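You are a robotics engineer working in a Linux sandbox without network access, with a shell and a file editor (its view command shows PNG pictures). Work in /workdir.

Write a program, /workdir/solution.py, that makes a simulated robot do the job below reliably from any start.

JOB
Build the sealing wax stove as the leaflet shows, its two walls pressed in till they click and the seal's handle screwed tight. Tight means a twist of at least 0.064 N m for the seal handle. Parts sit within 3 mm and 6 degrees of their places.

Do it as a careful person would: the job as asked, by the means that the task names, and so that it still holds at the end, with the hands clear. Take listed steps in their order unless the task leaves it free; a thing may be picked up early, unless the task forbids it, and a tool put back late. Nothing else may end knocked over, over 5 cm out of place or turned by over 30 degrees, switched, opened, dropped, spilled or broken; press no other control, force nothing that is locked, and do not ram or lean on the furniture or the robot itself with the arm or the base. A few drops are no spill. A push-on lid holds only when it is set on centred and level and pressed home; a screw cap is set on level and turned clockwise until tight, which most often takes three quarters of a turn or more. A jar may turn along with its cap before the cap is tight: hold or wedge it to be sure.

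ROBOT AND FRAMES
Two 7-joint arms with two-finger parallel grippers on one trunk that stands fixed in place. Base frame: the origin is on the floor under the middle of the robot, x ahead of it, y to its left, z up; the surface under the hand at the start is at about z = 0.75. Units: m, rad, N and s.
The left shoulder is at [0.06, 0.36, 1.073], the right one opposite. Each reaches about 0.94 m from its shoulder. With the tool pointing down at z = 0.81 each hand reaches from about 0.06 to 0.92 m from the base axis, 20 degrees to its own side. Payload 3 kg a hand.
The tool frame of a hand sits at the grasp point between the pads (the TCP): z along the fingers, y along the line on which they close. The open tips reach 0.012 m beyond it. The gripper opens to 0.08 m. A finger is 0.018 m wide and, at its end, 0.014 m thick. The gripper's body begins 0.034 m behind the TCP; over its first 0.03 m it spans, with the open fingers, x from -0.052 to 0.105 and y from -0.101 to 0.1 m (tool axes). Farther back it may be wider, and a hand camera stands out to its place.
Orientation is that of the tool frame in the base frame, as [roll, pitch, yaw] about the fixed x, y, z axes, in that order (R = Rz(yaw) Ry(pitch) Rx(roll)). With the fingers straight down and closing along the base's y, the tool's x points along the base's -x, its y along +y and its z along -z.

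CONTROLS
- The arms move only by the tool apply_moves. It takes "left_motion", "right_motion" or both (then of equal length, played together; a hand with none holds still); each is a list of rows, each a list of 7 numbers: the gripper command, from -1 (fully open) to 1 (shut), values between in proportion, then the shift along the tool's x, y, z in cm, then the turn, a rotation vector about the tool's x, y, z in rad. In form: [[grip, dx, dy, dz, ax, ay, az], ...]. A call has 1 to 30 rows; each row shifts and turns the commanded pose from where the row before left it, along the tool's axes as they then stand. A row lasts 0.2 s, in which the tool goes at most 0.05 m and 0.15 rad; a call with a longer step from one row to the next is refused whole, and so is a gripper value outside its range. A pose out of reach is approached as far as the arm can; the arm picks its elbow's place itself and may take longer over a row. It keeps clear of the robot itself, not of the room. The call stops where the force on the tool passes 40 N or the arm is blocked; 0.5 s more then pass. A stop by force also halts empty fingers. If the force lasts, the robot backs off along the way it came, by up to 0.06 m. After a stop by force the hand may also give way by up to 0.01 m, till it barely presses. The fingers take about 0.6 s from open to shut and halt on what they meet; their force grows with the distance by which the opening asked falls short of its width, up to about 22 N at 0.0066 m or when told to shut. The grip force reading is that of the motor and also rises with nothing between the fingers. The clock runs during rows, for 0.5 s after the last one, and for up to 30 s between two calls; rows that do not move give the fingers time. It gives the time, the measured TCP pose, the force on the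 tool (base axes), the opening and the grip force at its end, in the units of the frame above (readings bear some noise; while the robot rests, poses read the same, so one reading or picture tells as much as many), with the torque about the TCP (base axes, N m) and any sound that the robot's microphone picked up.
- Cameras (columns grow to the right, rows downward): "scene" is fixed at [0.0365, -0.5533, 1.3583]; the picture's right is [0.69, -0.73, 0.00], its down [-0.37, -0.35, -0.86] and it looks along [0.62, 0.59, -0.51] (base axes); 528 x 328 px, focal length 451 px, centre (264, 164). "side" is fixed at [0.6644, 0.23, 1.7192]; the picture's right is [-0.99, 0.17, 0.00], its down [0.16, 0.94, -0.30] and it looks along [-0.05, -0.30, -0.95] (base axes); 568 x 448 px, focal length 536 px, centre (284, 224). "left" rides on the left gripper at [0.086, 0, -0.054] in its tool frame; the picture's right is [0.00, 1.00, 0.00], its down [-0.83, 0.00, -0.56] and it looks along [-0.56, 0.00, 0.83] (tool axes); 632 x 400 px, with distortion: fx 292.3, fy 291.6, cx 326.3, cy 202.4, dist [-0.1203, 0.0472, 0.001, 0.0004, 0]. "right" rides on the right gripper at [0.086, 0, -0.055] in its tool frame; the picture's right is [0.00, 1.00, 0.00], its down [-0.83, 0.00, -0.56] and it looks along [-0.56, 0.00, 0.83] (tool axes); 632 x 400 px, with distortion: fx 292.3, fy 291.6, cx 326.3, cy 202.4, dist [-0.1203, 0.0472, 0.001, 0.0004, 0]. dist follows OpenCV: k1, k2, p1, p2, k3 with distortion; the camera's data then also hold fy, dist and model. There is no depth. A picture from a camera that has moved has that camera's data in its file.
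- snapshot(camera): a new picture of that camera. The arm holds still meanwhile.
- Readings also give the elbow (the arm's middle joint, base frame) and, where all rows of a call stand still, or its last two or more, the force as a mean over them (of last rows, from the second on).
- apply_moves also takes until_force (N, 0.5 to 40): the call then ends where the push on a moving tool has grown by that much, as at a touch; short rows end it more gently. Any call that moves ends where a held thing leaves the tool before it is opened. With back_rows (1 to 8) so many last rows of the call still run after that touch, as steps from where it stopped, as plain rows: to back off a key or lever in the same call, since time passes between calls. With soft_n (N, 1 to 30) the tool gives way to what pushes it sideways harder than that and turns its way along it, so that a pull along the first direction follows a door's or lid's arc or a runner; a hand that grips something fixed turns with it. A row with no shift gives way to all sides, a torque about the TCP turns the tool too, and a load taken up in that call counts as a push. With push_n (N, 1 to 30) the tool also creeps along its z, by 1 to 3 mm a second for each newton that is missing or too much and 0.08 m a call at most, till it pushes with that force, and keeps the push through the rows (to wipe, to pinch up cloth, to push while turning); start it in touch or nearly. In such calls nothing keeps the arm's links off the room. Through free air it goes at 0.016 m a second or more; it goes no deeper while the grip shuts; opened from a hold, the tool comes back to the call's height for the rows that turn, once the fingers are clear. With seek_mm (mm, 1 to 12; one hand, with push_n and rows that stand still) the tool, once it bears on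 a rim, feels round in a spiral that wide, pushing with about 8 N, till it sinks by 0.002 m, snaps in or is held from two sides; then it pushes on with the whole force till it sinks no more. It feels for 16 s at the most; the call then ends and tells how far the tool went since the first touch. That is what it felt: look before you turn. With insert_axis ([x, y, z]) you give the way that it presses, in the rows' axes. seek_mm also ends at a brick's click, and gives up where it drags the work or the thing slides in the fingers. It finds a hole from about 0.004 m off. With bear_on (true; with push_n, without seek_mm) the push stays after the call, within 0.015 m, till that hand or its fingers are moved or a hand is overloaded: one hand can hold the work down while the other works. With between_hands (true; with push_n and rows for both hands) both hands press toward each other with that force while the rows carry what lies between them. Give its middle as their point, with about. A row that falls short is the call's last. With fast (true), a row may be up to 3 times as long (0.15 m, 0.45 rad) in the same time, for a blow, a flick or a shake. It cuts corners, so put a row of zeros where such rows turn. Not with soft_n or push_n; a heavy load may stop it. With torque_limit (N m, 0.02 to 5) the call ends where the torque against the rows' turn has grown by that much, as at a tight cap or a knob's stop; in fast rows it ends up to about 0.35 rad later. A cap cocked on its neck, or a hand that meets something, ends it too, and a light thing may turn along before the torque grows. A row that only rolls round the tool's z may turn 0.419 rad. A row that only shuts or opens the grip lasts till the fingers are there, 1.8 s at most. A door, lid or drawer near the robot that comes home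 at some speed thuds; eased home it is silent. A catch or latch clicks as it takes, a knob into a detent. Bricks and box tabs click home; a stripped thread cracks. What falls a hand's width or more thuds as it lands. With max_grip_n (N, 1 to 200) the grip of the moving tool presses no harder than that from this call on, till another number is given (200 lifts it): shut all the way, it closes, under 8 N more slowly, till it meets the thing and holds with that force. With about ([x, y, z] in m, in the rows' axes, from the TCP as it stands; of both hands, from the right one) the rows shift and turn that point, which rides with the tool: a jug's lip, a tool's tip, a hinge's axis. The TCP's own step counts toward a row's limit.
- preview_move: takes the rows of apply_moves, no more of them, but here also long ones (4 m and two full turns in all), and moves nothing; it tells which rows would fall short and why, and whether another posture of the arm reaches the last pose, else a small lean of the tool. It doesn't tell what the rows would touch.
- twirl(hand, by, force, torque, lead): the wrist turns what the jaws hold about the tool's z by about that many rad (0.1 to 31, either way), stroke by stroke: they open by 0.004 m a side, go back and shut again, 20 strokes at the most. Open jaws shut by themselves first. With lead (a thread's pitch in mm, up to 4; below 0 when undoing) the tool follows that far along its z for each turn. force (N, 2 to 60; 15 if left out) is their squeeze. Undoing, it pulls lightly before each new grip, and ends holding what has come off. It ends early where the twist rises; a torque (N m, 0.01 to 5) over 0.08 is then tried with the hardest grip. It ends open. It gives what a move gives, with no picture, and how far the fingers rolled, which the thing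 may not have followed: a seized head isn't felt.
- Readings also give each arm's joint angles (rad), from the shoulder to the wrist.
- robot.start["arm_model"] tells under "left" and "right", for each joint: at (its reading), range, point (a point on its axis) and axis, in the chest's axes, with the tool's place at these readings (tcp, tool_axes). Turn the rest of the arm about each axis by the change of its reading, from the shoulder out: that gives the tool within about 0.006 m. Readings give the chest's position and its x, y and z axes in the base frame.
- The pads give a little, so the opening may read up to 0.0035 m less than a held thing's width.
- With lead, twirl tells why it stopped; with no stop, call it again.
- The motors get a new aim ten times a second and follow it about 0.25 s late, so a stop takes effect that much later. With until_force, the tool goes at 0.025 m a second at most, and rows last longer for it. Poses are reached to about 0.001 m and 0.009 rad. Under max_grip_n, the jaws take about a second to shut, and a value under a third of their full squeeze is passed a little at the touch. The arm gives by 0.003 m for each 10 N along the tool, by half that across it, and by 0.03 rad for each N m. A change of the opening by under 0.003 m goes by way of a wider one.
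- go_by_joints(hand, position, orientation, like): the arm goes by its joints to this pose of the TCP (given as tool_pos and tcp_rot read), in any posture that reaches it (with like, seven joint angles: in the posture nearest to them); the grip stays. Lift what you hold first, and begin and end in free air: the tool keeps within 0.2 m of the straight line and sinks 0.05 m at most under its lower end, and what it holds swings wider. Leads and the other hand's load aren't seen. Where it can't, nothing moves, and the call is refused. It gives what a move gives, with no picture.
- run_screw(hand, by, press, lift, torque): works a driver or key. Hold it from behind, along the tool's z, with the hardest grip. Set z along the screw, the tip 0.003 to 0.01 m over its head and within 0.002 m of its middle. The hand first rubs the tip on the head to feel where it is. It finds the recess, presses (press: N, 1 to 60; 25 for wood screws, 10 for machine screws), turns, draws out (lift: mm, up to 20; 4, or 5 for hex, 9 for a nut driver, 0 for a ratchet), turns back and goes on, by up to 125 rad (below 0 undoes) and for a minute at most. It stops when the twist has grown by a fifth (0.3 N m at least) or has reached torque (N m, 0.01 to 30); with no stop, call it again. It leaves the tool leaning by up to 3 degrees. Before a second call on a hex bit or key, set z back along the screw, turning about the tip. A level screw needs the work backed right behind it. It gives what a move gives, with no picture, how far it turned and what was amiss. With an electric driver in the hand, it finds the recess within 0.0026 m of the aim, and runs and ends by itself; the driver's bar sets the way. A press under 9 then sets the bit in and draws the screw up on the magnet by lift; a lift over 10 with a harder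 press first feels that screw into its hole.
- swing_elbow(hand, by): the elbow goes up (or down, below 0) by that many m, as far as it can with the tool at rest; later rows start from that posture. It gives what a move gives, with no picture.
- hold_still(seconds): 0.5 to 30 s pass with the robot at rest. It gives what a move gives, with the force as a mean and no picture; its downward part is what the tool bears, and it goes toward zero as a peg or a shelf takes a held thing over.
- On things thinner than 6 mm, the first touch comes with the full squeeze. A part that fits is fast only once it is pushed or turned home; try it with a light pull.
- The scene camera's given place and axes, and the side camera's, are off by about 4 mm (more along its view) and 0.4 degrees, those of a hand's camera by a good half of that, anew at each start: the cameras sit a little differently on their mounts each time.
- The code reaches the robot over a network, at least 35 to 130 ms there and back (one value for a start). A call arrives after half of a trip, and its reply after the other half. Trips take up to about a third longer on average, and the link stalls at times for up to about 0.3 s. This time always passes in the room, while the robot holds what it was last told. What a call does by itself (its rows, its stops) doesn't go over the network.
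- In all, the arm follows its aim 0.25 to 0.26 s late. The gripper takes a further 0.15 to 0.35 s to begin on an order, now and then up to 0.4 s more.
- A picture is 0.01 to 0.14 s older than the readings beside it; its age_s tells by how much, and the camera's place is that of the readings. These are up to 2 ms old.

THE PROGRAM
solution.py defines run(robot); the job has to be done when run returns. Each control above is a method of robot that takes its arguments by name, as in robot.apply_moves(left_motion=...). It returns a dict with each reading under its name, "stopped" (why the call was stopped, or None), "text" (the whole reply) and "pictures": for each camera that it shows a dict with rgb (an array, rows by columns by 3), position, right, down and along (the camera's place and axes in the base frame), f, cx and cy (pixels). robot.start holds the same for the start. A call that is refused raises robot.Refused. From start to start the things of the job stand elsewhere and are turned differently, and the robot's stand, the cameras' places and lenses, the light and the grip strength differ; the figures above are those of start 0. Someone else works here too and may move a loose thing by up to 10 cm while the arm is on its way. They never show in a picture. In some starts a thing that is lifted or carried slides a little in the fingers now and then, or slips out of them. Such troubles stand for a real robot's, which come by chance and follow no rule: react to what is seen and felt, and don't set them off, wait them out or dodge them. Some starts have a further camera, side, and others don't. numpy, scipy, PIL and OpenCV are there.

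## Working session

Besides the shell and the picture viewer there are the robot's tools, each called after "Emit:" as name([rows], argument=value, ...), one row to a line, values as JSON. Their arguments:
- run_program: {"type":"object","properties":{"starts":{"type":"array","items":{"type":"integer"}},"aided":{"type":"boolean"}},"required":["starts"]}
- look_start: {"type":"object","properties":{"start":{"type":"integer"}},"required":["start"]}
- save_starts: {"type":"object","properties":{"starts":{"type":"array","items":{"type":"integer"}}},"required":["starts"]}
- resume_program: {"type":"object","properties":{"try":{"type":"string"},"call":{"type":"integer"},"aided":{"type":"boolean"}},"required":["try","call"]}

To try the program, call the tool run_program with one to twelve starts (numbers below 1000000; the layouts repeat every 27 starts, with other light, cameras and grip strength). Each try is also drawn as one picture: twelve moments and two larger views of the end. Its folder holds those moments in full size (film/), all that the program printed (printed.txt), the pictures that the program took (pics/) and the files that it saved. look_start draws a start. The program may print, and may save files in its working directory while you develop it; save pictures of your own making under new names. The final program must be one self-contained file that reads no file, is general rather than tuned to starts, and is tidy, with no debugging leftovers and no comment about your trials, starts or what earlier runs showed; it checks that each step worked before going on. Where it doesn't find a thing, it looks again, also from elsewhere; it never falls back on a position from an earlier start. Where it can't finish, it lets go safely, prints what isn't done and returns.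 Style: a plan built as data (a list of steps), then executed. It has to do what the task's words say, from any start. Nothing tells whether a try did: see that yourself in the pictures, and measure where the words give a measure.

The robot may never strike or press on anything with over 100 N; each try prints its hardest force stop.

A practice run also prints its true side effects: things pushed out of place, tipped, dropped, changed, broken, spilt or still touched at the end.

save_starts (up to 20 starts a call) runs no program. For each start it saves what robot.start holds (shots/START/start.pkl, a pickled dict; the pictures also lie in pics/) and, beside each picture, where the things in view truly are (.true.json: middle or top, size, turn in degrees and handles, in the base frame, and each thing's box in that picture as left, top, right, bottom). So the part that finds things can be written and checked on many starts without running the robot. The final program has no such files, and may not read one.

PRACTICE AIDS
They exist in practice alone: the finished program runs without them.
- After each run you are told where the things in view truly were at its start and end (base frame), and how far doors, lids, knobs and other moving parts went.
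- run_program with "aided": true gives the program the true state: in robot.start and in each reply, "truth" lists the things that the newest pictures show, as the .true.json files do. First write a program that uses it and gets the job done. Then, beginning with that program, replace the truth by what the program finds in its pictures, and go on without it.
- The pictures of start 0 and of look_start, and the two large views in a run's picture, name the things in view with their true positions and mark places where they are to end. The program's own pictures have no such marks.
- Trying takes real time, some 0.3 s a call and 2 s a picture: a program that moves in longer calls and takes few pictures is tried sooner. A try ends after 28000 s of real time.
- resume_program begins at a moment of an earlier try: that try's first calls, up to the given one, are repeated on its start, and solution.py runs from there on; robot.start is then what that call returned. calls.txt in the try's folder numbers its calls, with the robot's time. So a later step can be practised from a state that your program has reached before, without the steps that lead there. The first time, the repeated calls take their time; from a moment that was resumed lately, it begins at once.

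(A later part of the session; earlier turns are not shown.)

```bash
cd /workdir; wc -l src/*.py; cat src/a_geometry.py src/b_shapes.py src/b_task.py
```

```text
   89 src/a_geometry.py
  202 src/b_shapes.py
   61 src/b_task.py
  226 src/c_search.py
  225 src/c_vision.py
  112 src/d_arm.py
   47 src/devtools.py
  115 src/e_bench.py
  215 src/f_lookout.py
  190 src/g_planner.py
 1482 total
"""Builds the sealing wax stove.

Every part has a measured shape. The hand cameras find each part by fitting its shape to
their pictures, a planner picks a grasp that is free and in reach at both ends, and the part
is felt into its seat and checked there before the next step begins. Units are m, rad and N;
shapes are given in mm.
"""
import functools
import itertools
import math
from dataclasses import dataclass, field

import cv2
import numpy as np
from scipy.spatial.transform import Rotation

MM = 0.001
DEG = math.pi / 180
X, Y, Z = np.eye(3)


class Trouble(Exception):
    """A step did not go as it should."""


# ---------------------------------------------------------------------------- poses

def pose(position=(0, 0, 0), turn=(0, 0, 0)):
    """A 4 x 4 pose from a position and a rotation vector."""
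    matrix = np.eye(4)
    matrix[:3, :3] = cv2.Rodrigues(np.array(turn, float))[0]
    matrix[:3, 3] = position
    return matrix


def inverse(matrix):
    return np.linalg.inv(matrix)


def carry(matrix, points):
    """Points of a frame, given in the frame in which its pose is given."""
    return points @ matrix[:3, :3].T + matrix[:3, 3]


def turn_of(matrix):
    return Rotation.from_matrix(matrix[:3, :3]).as_rotvec()


def shifted(matrix, shift):
    return pose(shift) @ matrix


def nudged(matrix, shift, turn):
    """The pose shifted, and turned about its own origin, along the outer frame's axes."""
    result = pose(turn=turn) @ matrix
    result[:3, 3] = matrix[:3, 3] + shift
    return result


def length(vector):
    return float(np.linalg.norm(vector))


def dot(a, b):
    return a[..., 0] * b[..., 0] + a[..., 1] * b[..., 1] + a[..., 2] * b[..., 2]


def unit(vectors):
    return vectors / (np.sqrt(dot(vectors, vectors))[..., None] + 1e-12)


def angle_between(a, b):
    return math.acos(np.clip(a @ b, -1, 1))


def apart(a, b):
    """Distance and angle between two poses."""
    return length(a[:3, 3] - b[:3, 3]), length(turn_of(inverse(a) @ b))


def spins(count):
    return [pose(turn=Z * 2 * math.pi * k / count) for k in range(count)]


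DOWN = pose(turn=Y * math.pi)


import devtools  # dev
from devtools import log, describe, check  # dev
from a_geometry import *  # dev


# ---------------------------------------------------------------------------- shapes

def regular(sides):
    """A regular outline whose sides lie at distance 1 from its middle."""
    angles = np.arange(sides) * 2 * math.pi / sides
    return np.c_[np.cos(angles), np.sin(angles)] / math.cos(math.pi / sides)


ROUND, HEXAGON = regular(48), regular(6)


class Solid:
    """A convex outline, scaled to the given size at each of a row of heights."""

    def __init__(self, outline, levels, at=(0, 0), hollow=False):
        self.outline, self.hollow, self.at = outline, hollow, np.array(at) * MM
        self.heights, self.sizes = np.transpose(levels) * MM
        along = np.roll(outline, -1, 0) - outline
        self.sides = along[:, ::-1] * (1, -1) / np.hypot(*along.T)[:, None]
        self.offsets = (self.sides * outline).sum(1)
        self.corners = np.dstack([self.sizes[:, None, None] * outline + self.at,
                                  np.repeat(self.heights[:, None], len(outline), 1)])

    def distance(self, points):
        """Roughly the distance from the surface; below zero inside."""
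        x, y, z = points[..., 0] - self.at[0], points[..., 1] - self.at[1], points[..., 2]
        size = np.interp(z, self.heights, self.sizes)
        result = np.maximum(self.heights[0] - z, z - self.heights[-1])
        if self.outline is ROUND:
            return np.maximum(result, np.hypot(x, y) - size)
        for (nx, ny), offset in zip(self.sides, self.offsets):
            result = np.maximum(result, nx * x + ny * y - size * offset)
        return result

    def edges(self, grain):
        """Rows of (point, direction, normal, normal of the other face) along all edges."""
        corners, after = self.corners, np.roll(self.corners, -1, 1)
        faces = unit(np.cross(after[:-1] - corners[:-1], corners[1:] - corners[:-1]))
        cap = np.broadcast_to(Z, faces[:1].shape)
        capped = np.vstack([-cap, -faces, cap] if self.hollow else [-cap, faces, cap])
        rings = np.stack([corners, after, capped[:-1], capped[1:]], 2)
        ribs = np.stack([corners[:-1], corners[1:], capped[1:-1], np.roll(capped[1:-1], 1, 1)], 2)
        rows = []
        for start, end, one, other in np.vstack([rings, ribs]).reshape(-1, 4, 3):
            count = max(1, round(length(end - start) / grain))
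            rows += [(start + (k + 0.5) / count * (end - start), unit(end - start), one, other)
                     for k in range(count)]
        return np.array(rows)


def block(size_x, size_y, low, high, at=(0, 0), hollow=False):
    outline = np.array([(1, 1), (-1, 1), (-1, -1), (1, -1)]) * (size_x / 2, size_y / 2)
    return Solid(outline, [(low, 1), (high, 1)], at, hollow)


def drum(radius, low, high, at=(0, 0), hollow=False):
    return Solid(ROUND, [(low, radius), (high, radius)], at, hollow)


class Shape:
    """Solids less hollows, with sample points on their edges and on their skin.

    Its colour is that of the coat, except within the solids named as patches.
    """

    def __init__(self, *solids, grain=2.5, coat=None, **patches):
        self.solids, self.coats, self.patches, grain = solids, [coat, *patches], patches, grain * MM
        corners = np.vstack([solid.corners.reshape(-1, 3) for solid in solids])
        low, high = corners.min(0), corners.max(0)
        self.middle, self.radius = (low + high) / 2, length(high - low) / 2

        edges = np.vstack([solid.edges(grain) for solid in solids])
        outside = self.distance(edges[:, 0] + 0.4 * MM * unit(edges[:, 2] + edges[:, 3])) > 0
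        self.edges = edges[outside & (self.distance(edges[:, 0]) < 0.2 * MM)]
        self.sharp = ((self.edges[:, 2] * self.edges[:, 3]).sum(1) < math.cos(35 * DEG)) \
            | (self.coat_at(self.edges[:, 0] + 1e-5 * Z) != self.coat_at(self.edges[:, 0] - 1e-5 * Z))

        ticks = [np.linspace(a + 1e-4, b - 1e-4, 2 + int((b - a) / (1.5 * grain)))
                 for a, b in zip(low, high)]
        cells = np.stack(np.meshgrid(*ticks), -1).reshape(-1, 3)
        cells = cells[abs(self.distance(cells)) < 0.75 * grain]
        normals = unit(np.stack([self.distance(cells + 1e-5 * axis) - self.distance(cells)
                                 for axis in (X, Y, Z)], -1))
        skin = cells - self.distance(cells)[:, None] * normals
        outer = self.distance(skin + 0.5 * MM * normals) > 0
        self.skin, self.normals = skin[outer], normals[outer]
        self.points = np.vstack([self.skin, self.edges[self.sharp, 0]])

    def filled(self):
        """The shape without its hollows."""
        return Shape(*[solid for solid in self.solids if not solid.hollow], grain=self.radius / MM / 24)

    def coat_at(self, points):
        """The index of the colour at each point."""
        result = np.zeros(len(points), int)
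        for index, patch in enumerate(self.patches.values(), 1):
            result[patch.distance(points) <= 0] = index
        return result

    def distance(self, points):
        result = np.full(points.shape[:-1], np.inf)
        for solid in self.solids:
            gap = solid.distance(points)
            result = np.maximum(result, -gap) if solid.hollow else np.minimum(result, gap)
        return result


TABLE_TOP, BOARD_TOP, SLAB_TOP = 0.75, 0.7587, 0.7783
TABLE = Shape(block(3000, 3000, -50, 0), grain=300)
BOARD = Shape(block(560, 220, -8.7, 0), grain=12, coat="blue")
RESTS = Shape(block(70, 30, 0, 8, (-205, -55)), grain=4, coat="wood")
RAILS = Shape(block(82, 30, 0, 10, (-204, 56)), grain=4, coat="wood")
SLAB = Shape(block(196, 100, -19.6, 0),
             block(10.8, 46.8, -8, 0.1, (-79, 0), True), block(10.8, 46.8, -8, 0.1, (-5, 0), True),
             drum(19.7, -5.5, 0.1, (-42, 0), True), drum(16.7, -6, 0.1, (62, 24), True),
             Solid(HEXAGON, [(-6, 13), (0.1, 13)], (62, -24), True), grain=4, coat="grey")
LIGHT = Shape(Solid(ROUND, [(0, 18.2), (16, 19.2)]), white=drum(20, 15.7, 17))
WALL = Shape(block(10, 46, 0, 52), block(6, 19, 52, 58), coat="walnut")
HOB = Shape(block(96, 50, 0, 4), drum(17.3, -0.1, 4.1, hollow=True),
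            block(8.7, 21.5, -0.1, 4.1, (-37, 0), True), block(8.7, 21.5, -0.1, 4.1, (37, 0), True),
            coat="slate")
PAN = Shape(Solid(ROUND, [(0, 13.4), (11, 16.8)]), drum(20.5, 11, 21), block(7, 26.5, 13.3, 20, (0, -32.2)),
            Solid(ROUND, [(2, 12.3), (10.2, 15), (11.8, 18.3), (21.1, 18.3)], hollow=True),
            coat="copper", walnut=block(9, 27, 12, 21, (0, -34.2)))
PAN_GRIP = Shape(block(7, 24, 13.3, 20, (0, -33.5)), grain=1.5, coat="walnut")
POT = Shape(Solid(ROUND, [(0.3, 15.8), (7, 16), (19, 16), (29, 16)]),
            crimson=drum(17, 0, 7), label=drum(17, 7, 19), tin=drum(17, 28.7, 30))
HEAD = Shape(Solid(HEXAGON, [(1.2, 12.4), (14, 12.4)]), Solid(ROUND, [(14, 3.6), (21, 3.6), (23.2, 2.9)]),
             grain=2, coat="brass")
HANDLE = Shape(Solid(ROUND, [(0, 10.4), (11.5, 10.5), (17.6, 7.3), (26, 7.3), (42, 12.4), (55.7, 12.4),
                             (62, 9)]), coat="maroon")
LEAFLET = Shape(block(420, 60, 0, 292, (0, 30)), grain=12)
LEAFLET_FOOT = Shape(block(420, 1, 0, 50), grain=8, coat="grey")

PALM = Shape(block(56, 204, -100, -34), block(24, 38, -84, -46, (-41, 0)),
             block(37, 29, -82, -45, (92, 0)), block(50, 10, -100, -70, (52, 0)),
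             drum(52, -250, -100), drum(40, -140, -108, (35, 35)), grain=7)
FINGER = Shape(block(18, 15.5, -8, 12, (0, 7.75)), block(19, 20, -16, -8, (0, 12)),
               block(21, 24, -34, -16, (0, 17)), grain=3)


@dataclass
class Body:
    """A shape at a pose."""
    shape: Shape
    pose: np.ndarray

    @property
    def middle(self):
        return carry(self.pose, self.shape.middle)

    @property
    def centred(self):
        return self.pose @ pose(self.shape.middle)

    @property
    def tilt(self):
        return angle_between(self.pose[:3, 2], Z)

    def levelled(self):
        """The body, set upright about its middle."""
        centred = nudged(self.centred, 0, unit(np.cross(self.pose[:3, 2], Z)) * self.tilt)
        return Body(self.shape, centred @ pose(-self.shape.middle))

    def gap_to(self, other):
        """How far this body's skin is from that of another of its shape, whatever their symmetry."""
        gap = abs(other.distance(carry(self.pose, self.shape.points))).max()
        return gap + 2 * MM * length(self.pose[:3, 2] - other.pose[:3, 2])

    def distance(self, points):
        near = np.linalg.norm(points - self.middle, axis=-1) < self.shape.radius + 0.02
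        result = np.full(near.shape, 0.02)
        if near.any():
            result[near] = self.shape.distance(carry(inverse(self.pose), points[near]))
        return result


def hand(tool, opening):
    return [Body(PALM, tool), *fingers(tool, opening)]


def fingers(tool, opening):
    return [Body(FINGER, tool @ side @ pose(Y * opening / 2)) for side in spins(2)]


def points_of(bodies):
    return np.vstack([carry(body.pose, body.shape.points) for body in bodies])


def clearance(points, bodies):
    return min([float(body.distance(points).min()) for body in bodies], default=1.0)


def room(movers, bodies):
    """The least distance between two sets of bodies; beyond 20 mm it is not told exactly."""
    near = [body for body in bodies if body.shape.radius < 0.15
            and any(length(body.middle - mover.middle) < body.shape.radius + mover.shape.radius for mover in movers)]
    return min(clearance(points_of(movers), bodies), clearance(points_of(near), movers) if near else 1.0)
from b_shapes import *  # dev


# ---------------------------------------------------------------------------- the job

@dataclass(frozen=True)
class Kind:
    """What the hands need to know of a part.

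    tilts: the tilts at which it can rest, in degrees
    grips: each way to close on it, as its bearing in degrees, its width in mm and a handicap
    band: the heights, in mm, between which it can be gripped
    symmetry: in how many ways round it fits its seat
    slack: the tilt, in degrees, from which it settles by itself when let go
    """
    shape: Shape
    tilts: tuple
    grips: tuple
    band: tuple
    symmetry: int
    slack: float


def all_round(width):
    return tuple((bearing, width, 0) for bearing in range(0, 360, 15))


KINDS = {
    "tea light": Kind(LIGHT, (0, 90), all_round(38.2), (4, 16), 24, 20),
    "hob": Kind(HOB, (0,), ((0, 50, 0), (180, 50, 0)), (0, 4), 2, 10),
    "pan": Kind(PAN, (0, 180, 90), all_round(41), (11, 21), 1, 15),
    "pot": Kind(POT, (0, 90, 180), all_round(32), (1, 29), 24, 20),
    "seal head": Kind(HEAD, (0, 135, 90), tuple((bearing, 28.6, 2) if bearing % 60 else (bearing, 24.8, 0)
                                                for bearing in range(0, 360, 30)), (1.2, 14), 6, 25),
    "seal handle": Kind(HANDLE, (0, 87, 180), all_round(24.8), (42, 56), 24, 0),
    **dict.fromkeys(("first wall", "second wall"),
                    Kind(WALL, (0, 90), ((90, 10, 0), (270, 10, 0), (0, 46, 1), (180, 46, 1)), (32, 50), 2, 0)),
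}


@dataclass(frozen=True)
class Step:
    """A part, the body that takes it, its place on that body and how deep it sits there (mm),
    and how it is made fast: not at all, by a "click" or by a "screw"."""
    part: str
    host: str
    place: tuple
    depth: float
    fastening: str = ""


PLAN = [
    Step("tea light", "slab", (-42, 0, -5.5), 5.5),
    Step("first wall", "slab", (-5, 0, -8), 8, "click"),
    Step("second wall", "slab", (-79, 0, -8), 8, "click"),
    Step("hob", "slab", (-42, 0, 44), 6),
    Step("pan", "hob", (0, 0, -7), 11),
    Step("pot", "slab", (62, 24, -6), 6),
    Step("seal head", "slab", (62, -24, -6), 6),
    Step("seal handle", "seal head", (0, 0, 14), 9, "screw"),
]
```

```bash
cd /workdir; cat src/d_arm.py src/e_bench.py
```

```text
from a_geometry import *  # dev


# ---------------------------------------------------------------------------- arms

class Arm:
    """One arm: its readings, its kinematics and its plain moves."""

    LEAST_BEND = 0.75

    def __init__(self, robot, side):
        self.robot, self.side = robot, side
        self.outward = 1 if side == "left" else -1
        model = robot.start["arm_model"][side]
        chest = pose(robot.start["chest position"])
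        chest[:3, :3] = np.transpose(robot.start["chest axes"])
        self.zero = np.array(model["at"])
        self.points = carry(chest, np.array(model["point"]))
        self.axes = unit(np.array(model["axis"]) @ chest[:3, :3].T)
        self.low, self.high = np.transpose(model["range"]) + [[0.12], [-0.12]]
        self.low[3] = self.LEAST_BEND
        self.opening = 0.08
        self.mount = np.eye(4)
        self.sounds = []
        self.note(robot.start)
        self.first_tool = self.tool

    def note(self, reply):
        self.reply = reply
        self.tool = pose(reply[self.side + "_tool_pos"])
        self.tool[:3, :3] = Rotation.from_euler("xyz", reply[self.side + "_tcp_rot"]).as_matrix()
        self.joints = np.array(reply[self.side + "_joint angles"])
        self.force = np.array(reply[self.side + "_force"])
        self.width = reply[self.side + "_gripper_width"]
        self.sounds += [line for line in reply["text"].splitlines() if line.startswith("heard")]
        return reply

    def forward(self, joints):
        """The tool's pose at these joint angles, and its Jacobian."""
        chain, points, axes = np.eye(4), np.empty((7, 3)), np.empty((7, 3))
        for k, angle in enumerate(joints - self.zero):
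            points[k], axes[k] = carry(chain, self.points[k]), chain[:3, :3] @ self.axes[k]
            link = pose(turn=self.axes[k] * angle)
            link[:3, 3] = self.points[k] - link[:3, :3] @ self.points[k]
            chain = chain @ link
        tool = chain @ self.first_tool
        return tool, np.hstack([np.cross(axes, tool[:3, 3] - points), axes]).T

    def posture(self, goal):
        """Elbow-up joint angles that reach the pose with some room to spare, or None."""
        reach = goal[:3, 3] - 0.2 * goal[:3, 2] - self.points[0]
        if length(reach) > 0.84:
            return None
        heading = -self.outward * math.atan2(reach[1], reach[0])
        joints = np.array([heading, 0.4, 0.0, 1.8, 0.0, 1.0, 0.0])
        tool, _ = self.forward(joints)
        roll = -self.outward * turn_of(inverse(tool) @ goal)[2]
        joints[6] = (roll - self.low[6] + 0.4) % (2 * math.pi) + self.low[6] - 0.4
        for _ in range(40):
            joints = np.clip(joints, self.low, self.high)
            tool, jacobian = self.forward(joints)
            miss = np.r_[goal[:3, 3] - tool[:3, 3], turn_of(goal @ inverse(tool))]
            if length(miss) < 1e-3:
                return joints
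            spread = jacobian.T @ np.linalg.inv(jacobian @ jacobian.T + 1e-4 * np.eye(6))
            wish = -0.5 * joints * [0, 0, 1, 0, 0.3, 0, 0]
            step = spread @ (miss - jacobian @ wish) + wish
            joints = joints + step * min(1.0, 0.5 / length(step))
        return None

    def bearing(self, tool):
        """The tool's position, its lean, and its yaw as counted within the wrist's range."""
        lean = unit(np.cross(-Z, tool[:3, 2])) * angle_between(-Z, tool[:3, 2])
        yaw = turn_of(pose(turn=-lean) @ tool @ DOWN)[2]
        reach = tool[:3, 3] - self.points[0]
        middle = math.atan2(reach[1], reach[0]) - self.outward * math.pi / 4
        return np.r_[tool[:3, 3], lean, middle + (yaw - middle + math.pi) % (2 * math.pi) - math.pi]

    def path(self, stations, pace=0.045):
        """One pose for each row on the way from here through the stations."""
        poses = []
        for a, b in itertools.pairwise(map(self.bearing, [self.tool, *stations])):
            change = b - a
            count = math.ceil(max(length(change[:3]) / pace, (length(change[3:6]) + abs(change[6])) / 0.14))
            for at in np.linspace(a, b, count + 1)[1:]:
                poses.append(pose(at[:3], at[3:6]) @ pose(turn=Z * at[6]) @ DOWN)
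        return poses

    def rows(self, poses, still=0):
        steps = [inverse(a) @ b for a, b in itertools.pairwise([self.tool, *poses])] + [np.eye(4)] * still
        return [[1 - self.opening / 0.04, *map(float, step[:3, 3] * 100), *map(float, turn_of(step))]
                for step in steps]

    def play(self, rows, **options):
        """Runs the rows and tells why they were stopped, if they were."""
        for first in range(0, len(rows), 30):
            reply = self.note(self.robot.apply_moves(**{self.side + "_motion": rows[first:first + 30]}, **options))
            if reply["stopped"]:
                return reply["stopped"]
        return None

    def glide(self, goal, pace=0.02, **options):
        """Goes straight to a pose near by and tells why it was stopped, if it was."""
        return self.play(self.rows(self.path([goal], pace), still=2), **options)

    def can_follow(self, poses):
        rows = self.rows(poses)[:30]
        return not rows or "short" not in self.robot.preview_move(**{self.side + "_motion": rows})["text"]

    def set_opening(self, opening, **options):
        self.opening = min(opening, 0.08)
        self.play(self.rows([], still=1), **options)
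from c_search import *  # dev
from d_arm import *  # dev


# ---------------------------------------------------------------------------- moving about

EYE = np.array([0.086, 0, -0.054])
CRUISE = TABLE_TOP + 0.098


class Bench:
    """What is known to stand on the table, and the ways in which the hands move over it."""

    def __init__(self, robot):
        self.robot = robot
        self.arms = [Arm(robot, "left"), Arm(robot, "right")]
        self.bodies = {"table": Body(TABLE, pose(Z * TABLE_TOP))}
        self.held, self.held_name = None, None
        self.heading = 0.0

    def scene(self, *without):
        return [body for name, body in self.bodies.items() if name not in without]

    def load(self, tool):
        """The held part, if there is one, as it would be with the tool at this pose."""
        return [Body(self.held.shape, tool @ self.held.pose)] if self.held else []

    def hand_points(self, tool, opening):
        return points_of(hand(tool, opening) + self.load(tool))

    def nearest_arm(self, point):
        return min(self.arms, key=lambda arm: length(arm.points[0] - point))

    def is_free(self, arm, poses, margin=6 * MM):
        points = self.hand_points(np.eye(4), max(arm.opening, arm.width))[::2]
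        return all(clearance(carry(tool, points), self.scene()) > margin for tool in poses)

    def raised(self, arm, tool):
        """The pose, lifted till hand and load are above all loose things."""
        return shifted(tool, Z * max(0, CRUISE - self.hand_points(tool, arm.width)[:, 2].min()))

    def route(self, arm, goal):
        """A way to the goal, up, across and down, that is clear of all that is known."""
        forward = pose(turn=Z * self.heading)[:3, 0]
        for rise, back in ((0, 0), (0.03, 0), (0.06, 0), (0.06, 0.06), (0.1, 0.12)):
            first, last = self.raised(arm, arm.tool), self.raised(arm, goal)
            detour = [shifted(end, Z * rise - forward * back) for end in (first, last)]
            if self.is_free(arm, arm.path([first, *detour, last], 0.02)[len(arm.path([first], 0.02)):]):
                return arm.path([first, *detour, last, goal])
        raise Trouble(f"no free way for the {arm.side} hand")

    def travel(self, arm, goal):
        """Takes the hand to a pose in free air."""
        for other in self.arms:
            if other is not arm and length((other.tool - goal)[:2, 3]) < 0.42:
                self.park(other)
        for attempt in range(3):
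            if attempt == 1:
                arm.note(self.robot.swing_elbow(hand=arm.side, by=0.3))
            if attempt == 2:
                self.unwind(arm)
            poses = self.route(arm, goal)
            if attempt == 2 or arm.can_follow(poses):
                stopped = arm.play(arm.rows(poses, still=2))
                if stopped:
                    raise Trouble(f"the {arm.side} hand was stopped on its way: {stopped}")
                distance, angle = apart(arm.tool, goal)
                if distance < 8 * MM and angle < 3 * DEG:
                    return
        raise Trouble(f"the {arm.side} hand does not get to its place")

    def rest_pose(self, arm):
        return pose((0.40, arm.outward * 0.46, TABLE_TOP + 0.27)) @ DOWN

    def unwind(self, arm):
        """Brings the arm back to its plain posture, away from the work."""
        rest = self.rest_pose(arm)
        clear = shifted(arm.tool, (min(0, 0.45 - arm.tool[0, 3]), 0, max(0, rest[2, 3] - arm.tool[2, 3])))
        arm.play(arm.rows(arm.path([self.raised(arm, arm.tool), clear])))
        arm.note(self.robot.go_by_joints(
            hand=arm.side, position=rest[:3, 3].tolist(), like=arm.posture(rest).tolist(),
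            orientation=Rotation.from_matrix(rest[:3, :3]).as_euler("xyz").tolist()))

    def park(self, arm):
        rest = self.rest_pose(arm)
        if apart(arm.tool, rest)[0] > 0.05:
            held, self.held = self.held, None
            arm.play(arm.rows(self.route(arm, rest)))
            self.held = held

    def vantage(self, arm, target, height=0.14, aside=0.0, turn=0.0):
        """A free pose in reach from which the hand's camera sees the target, or None."""
        offsets = (0.62, 0), (0.85, 0), (1.05, 8), (1.3, 18), (1.7, 28)
        for share, (back, pitch) in itertools.product((1, 0.5, 0), offsets):
            tool = pose(target, Z * (self.heading + share * turn)) \
                @ pose((-back * height, aside, height), -Y * pitch * DEG) @ DOWN @ pose(-EYE)
            tool = self.raised(arm, tool)
            if self.is_free(arm, [tool], 12 * MM) and arm.posture(tool) is not None:
                return tool
        return None

    def snap(self, arm):
        return View(self.robot.snapshot(camera=arm.side)["pictures"][arm.side], arm)

    def look(self, arm, target, stands):
        """Pictures of the target from those of the stands (height, aside, turn) that can be reached."""
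        views = []
        if not self.held:
            arm.opening = 0.08
        for stand in stands:
            tool = self.vantage(arm, target, *stand)
            if tool is not None:
                self.travel(arm, tool)
                views.append(self.snap(arm))
        return views
```

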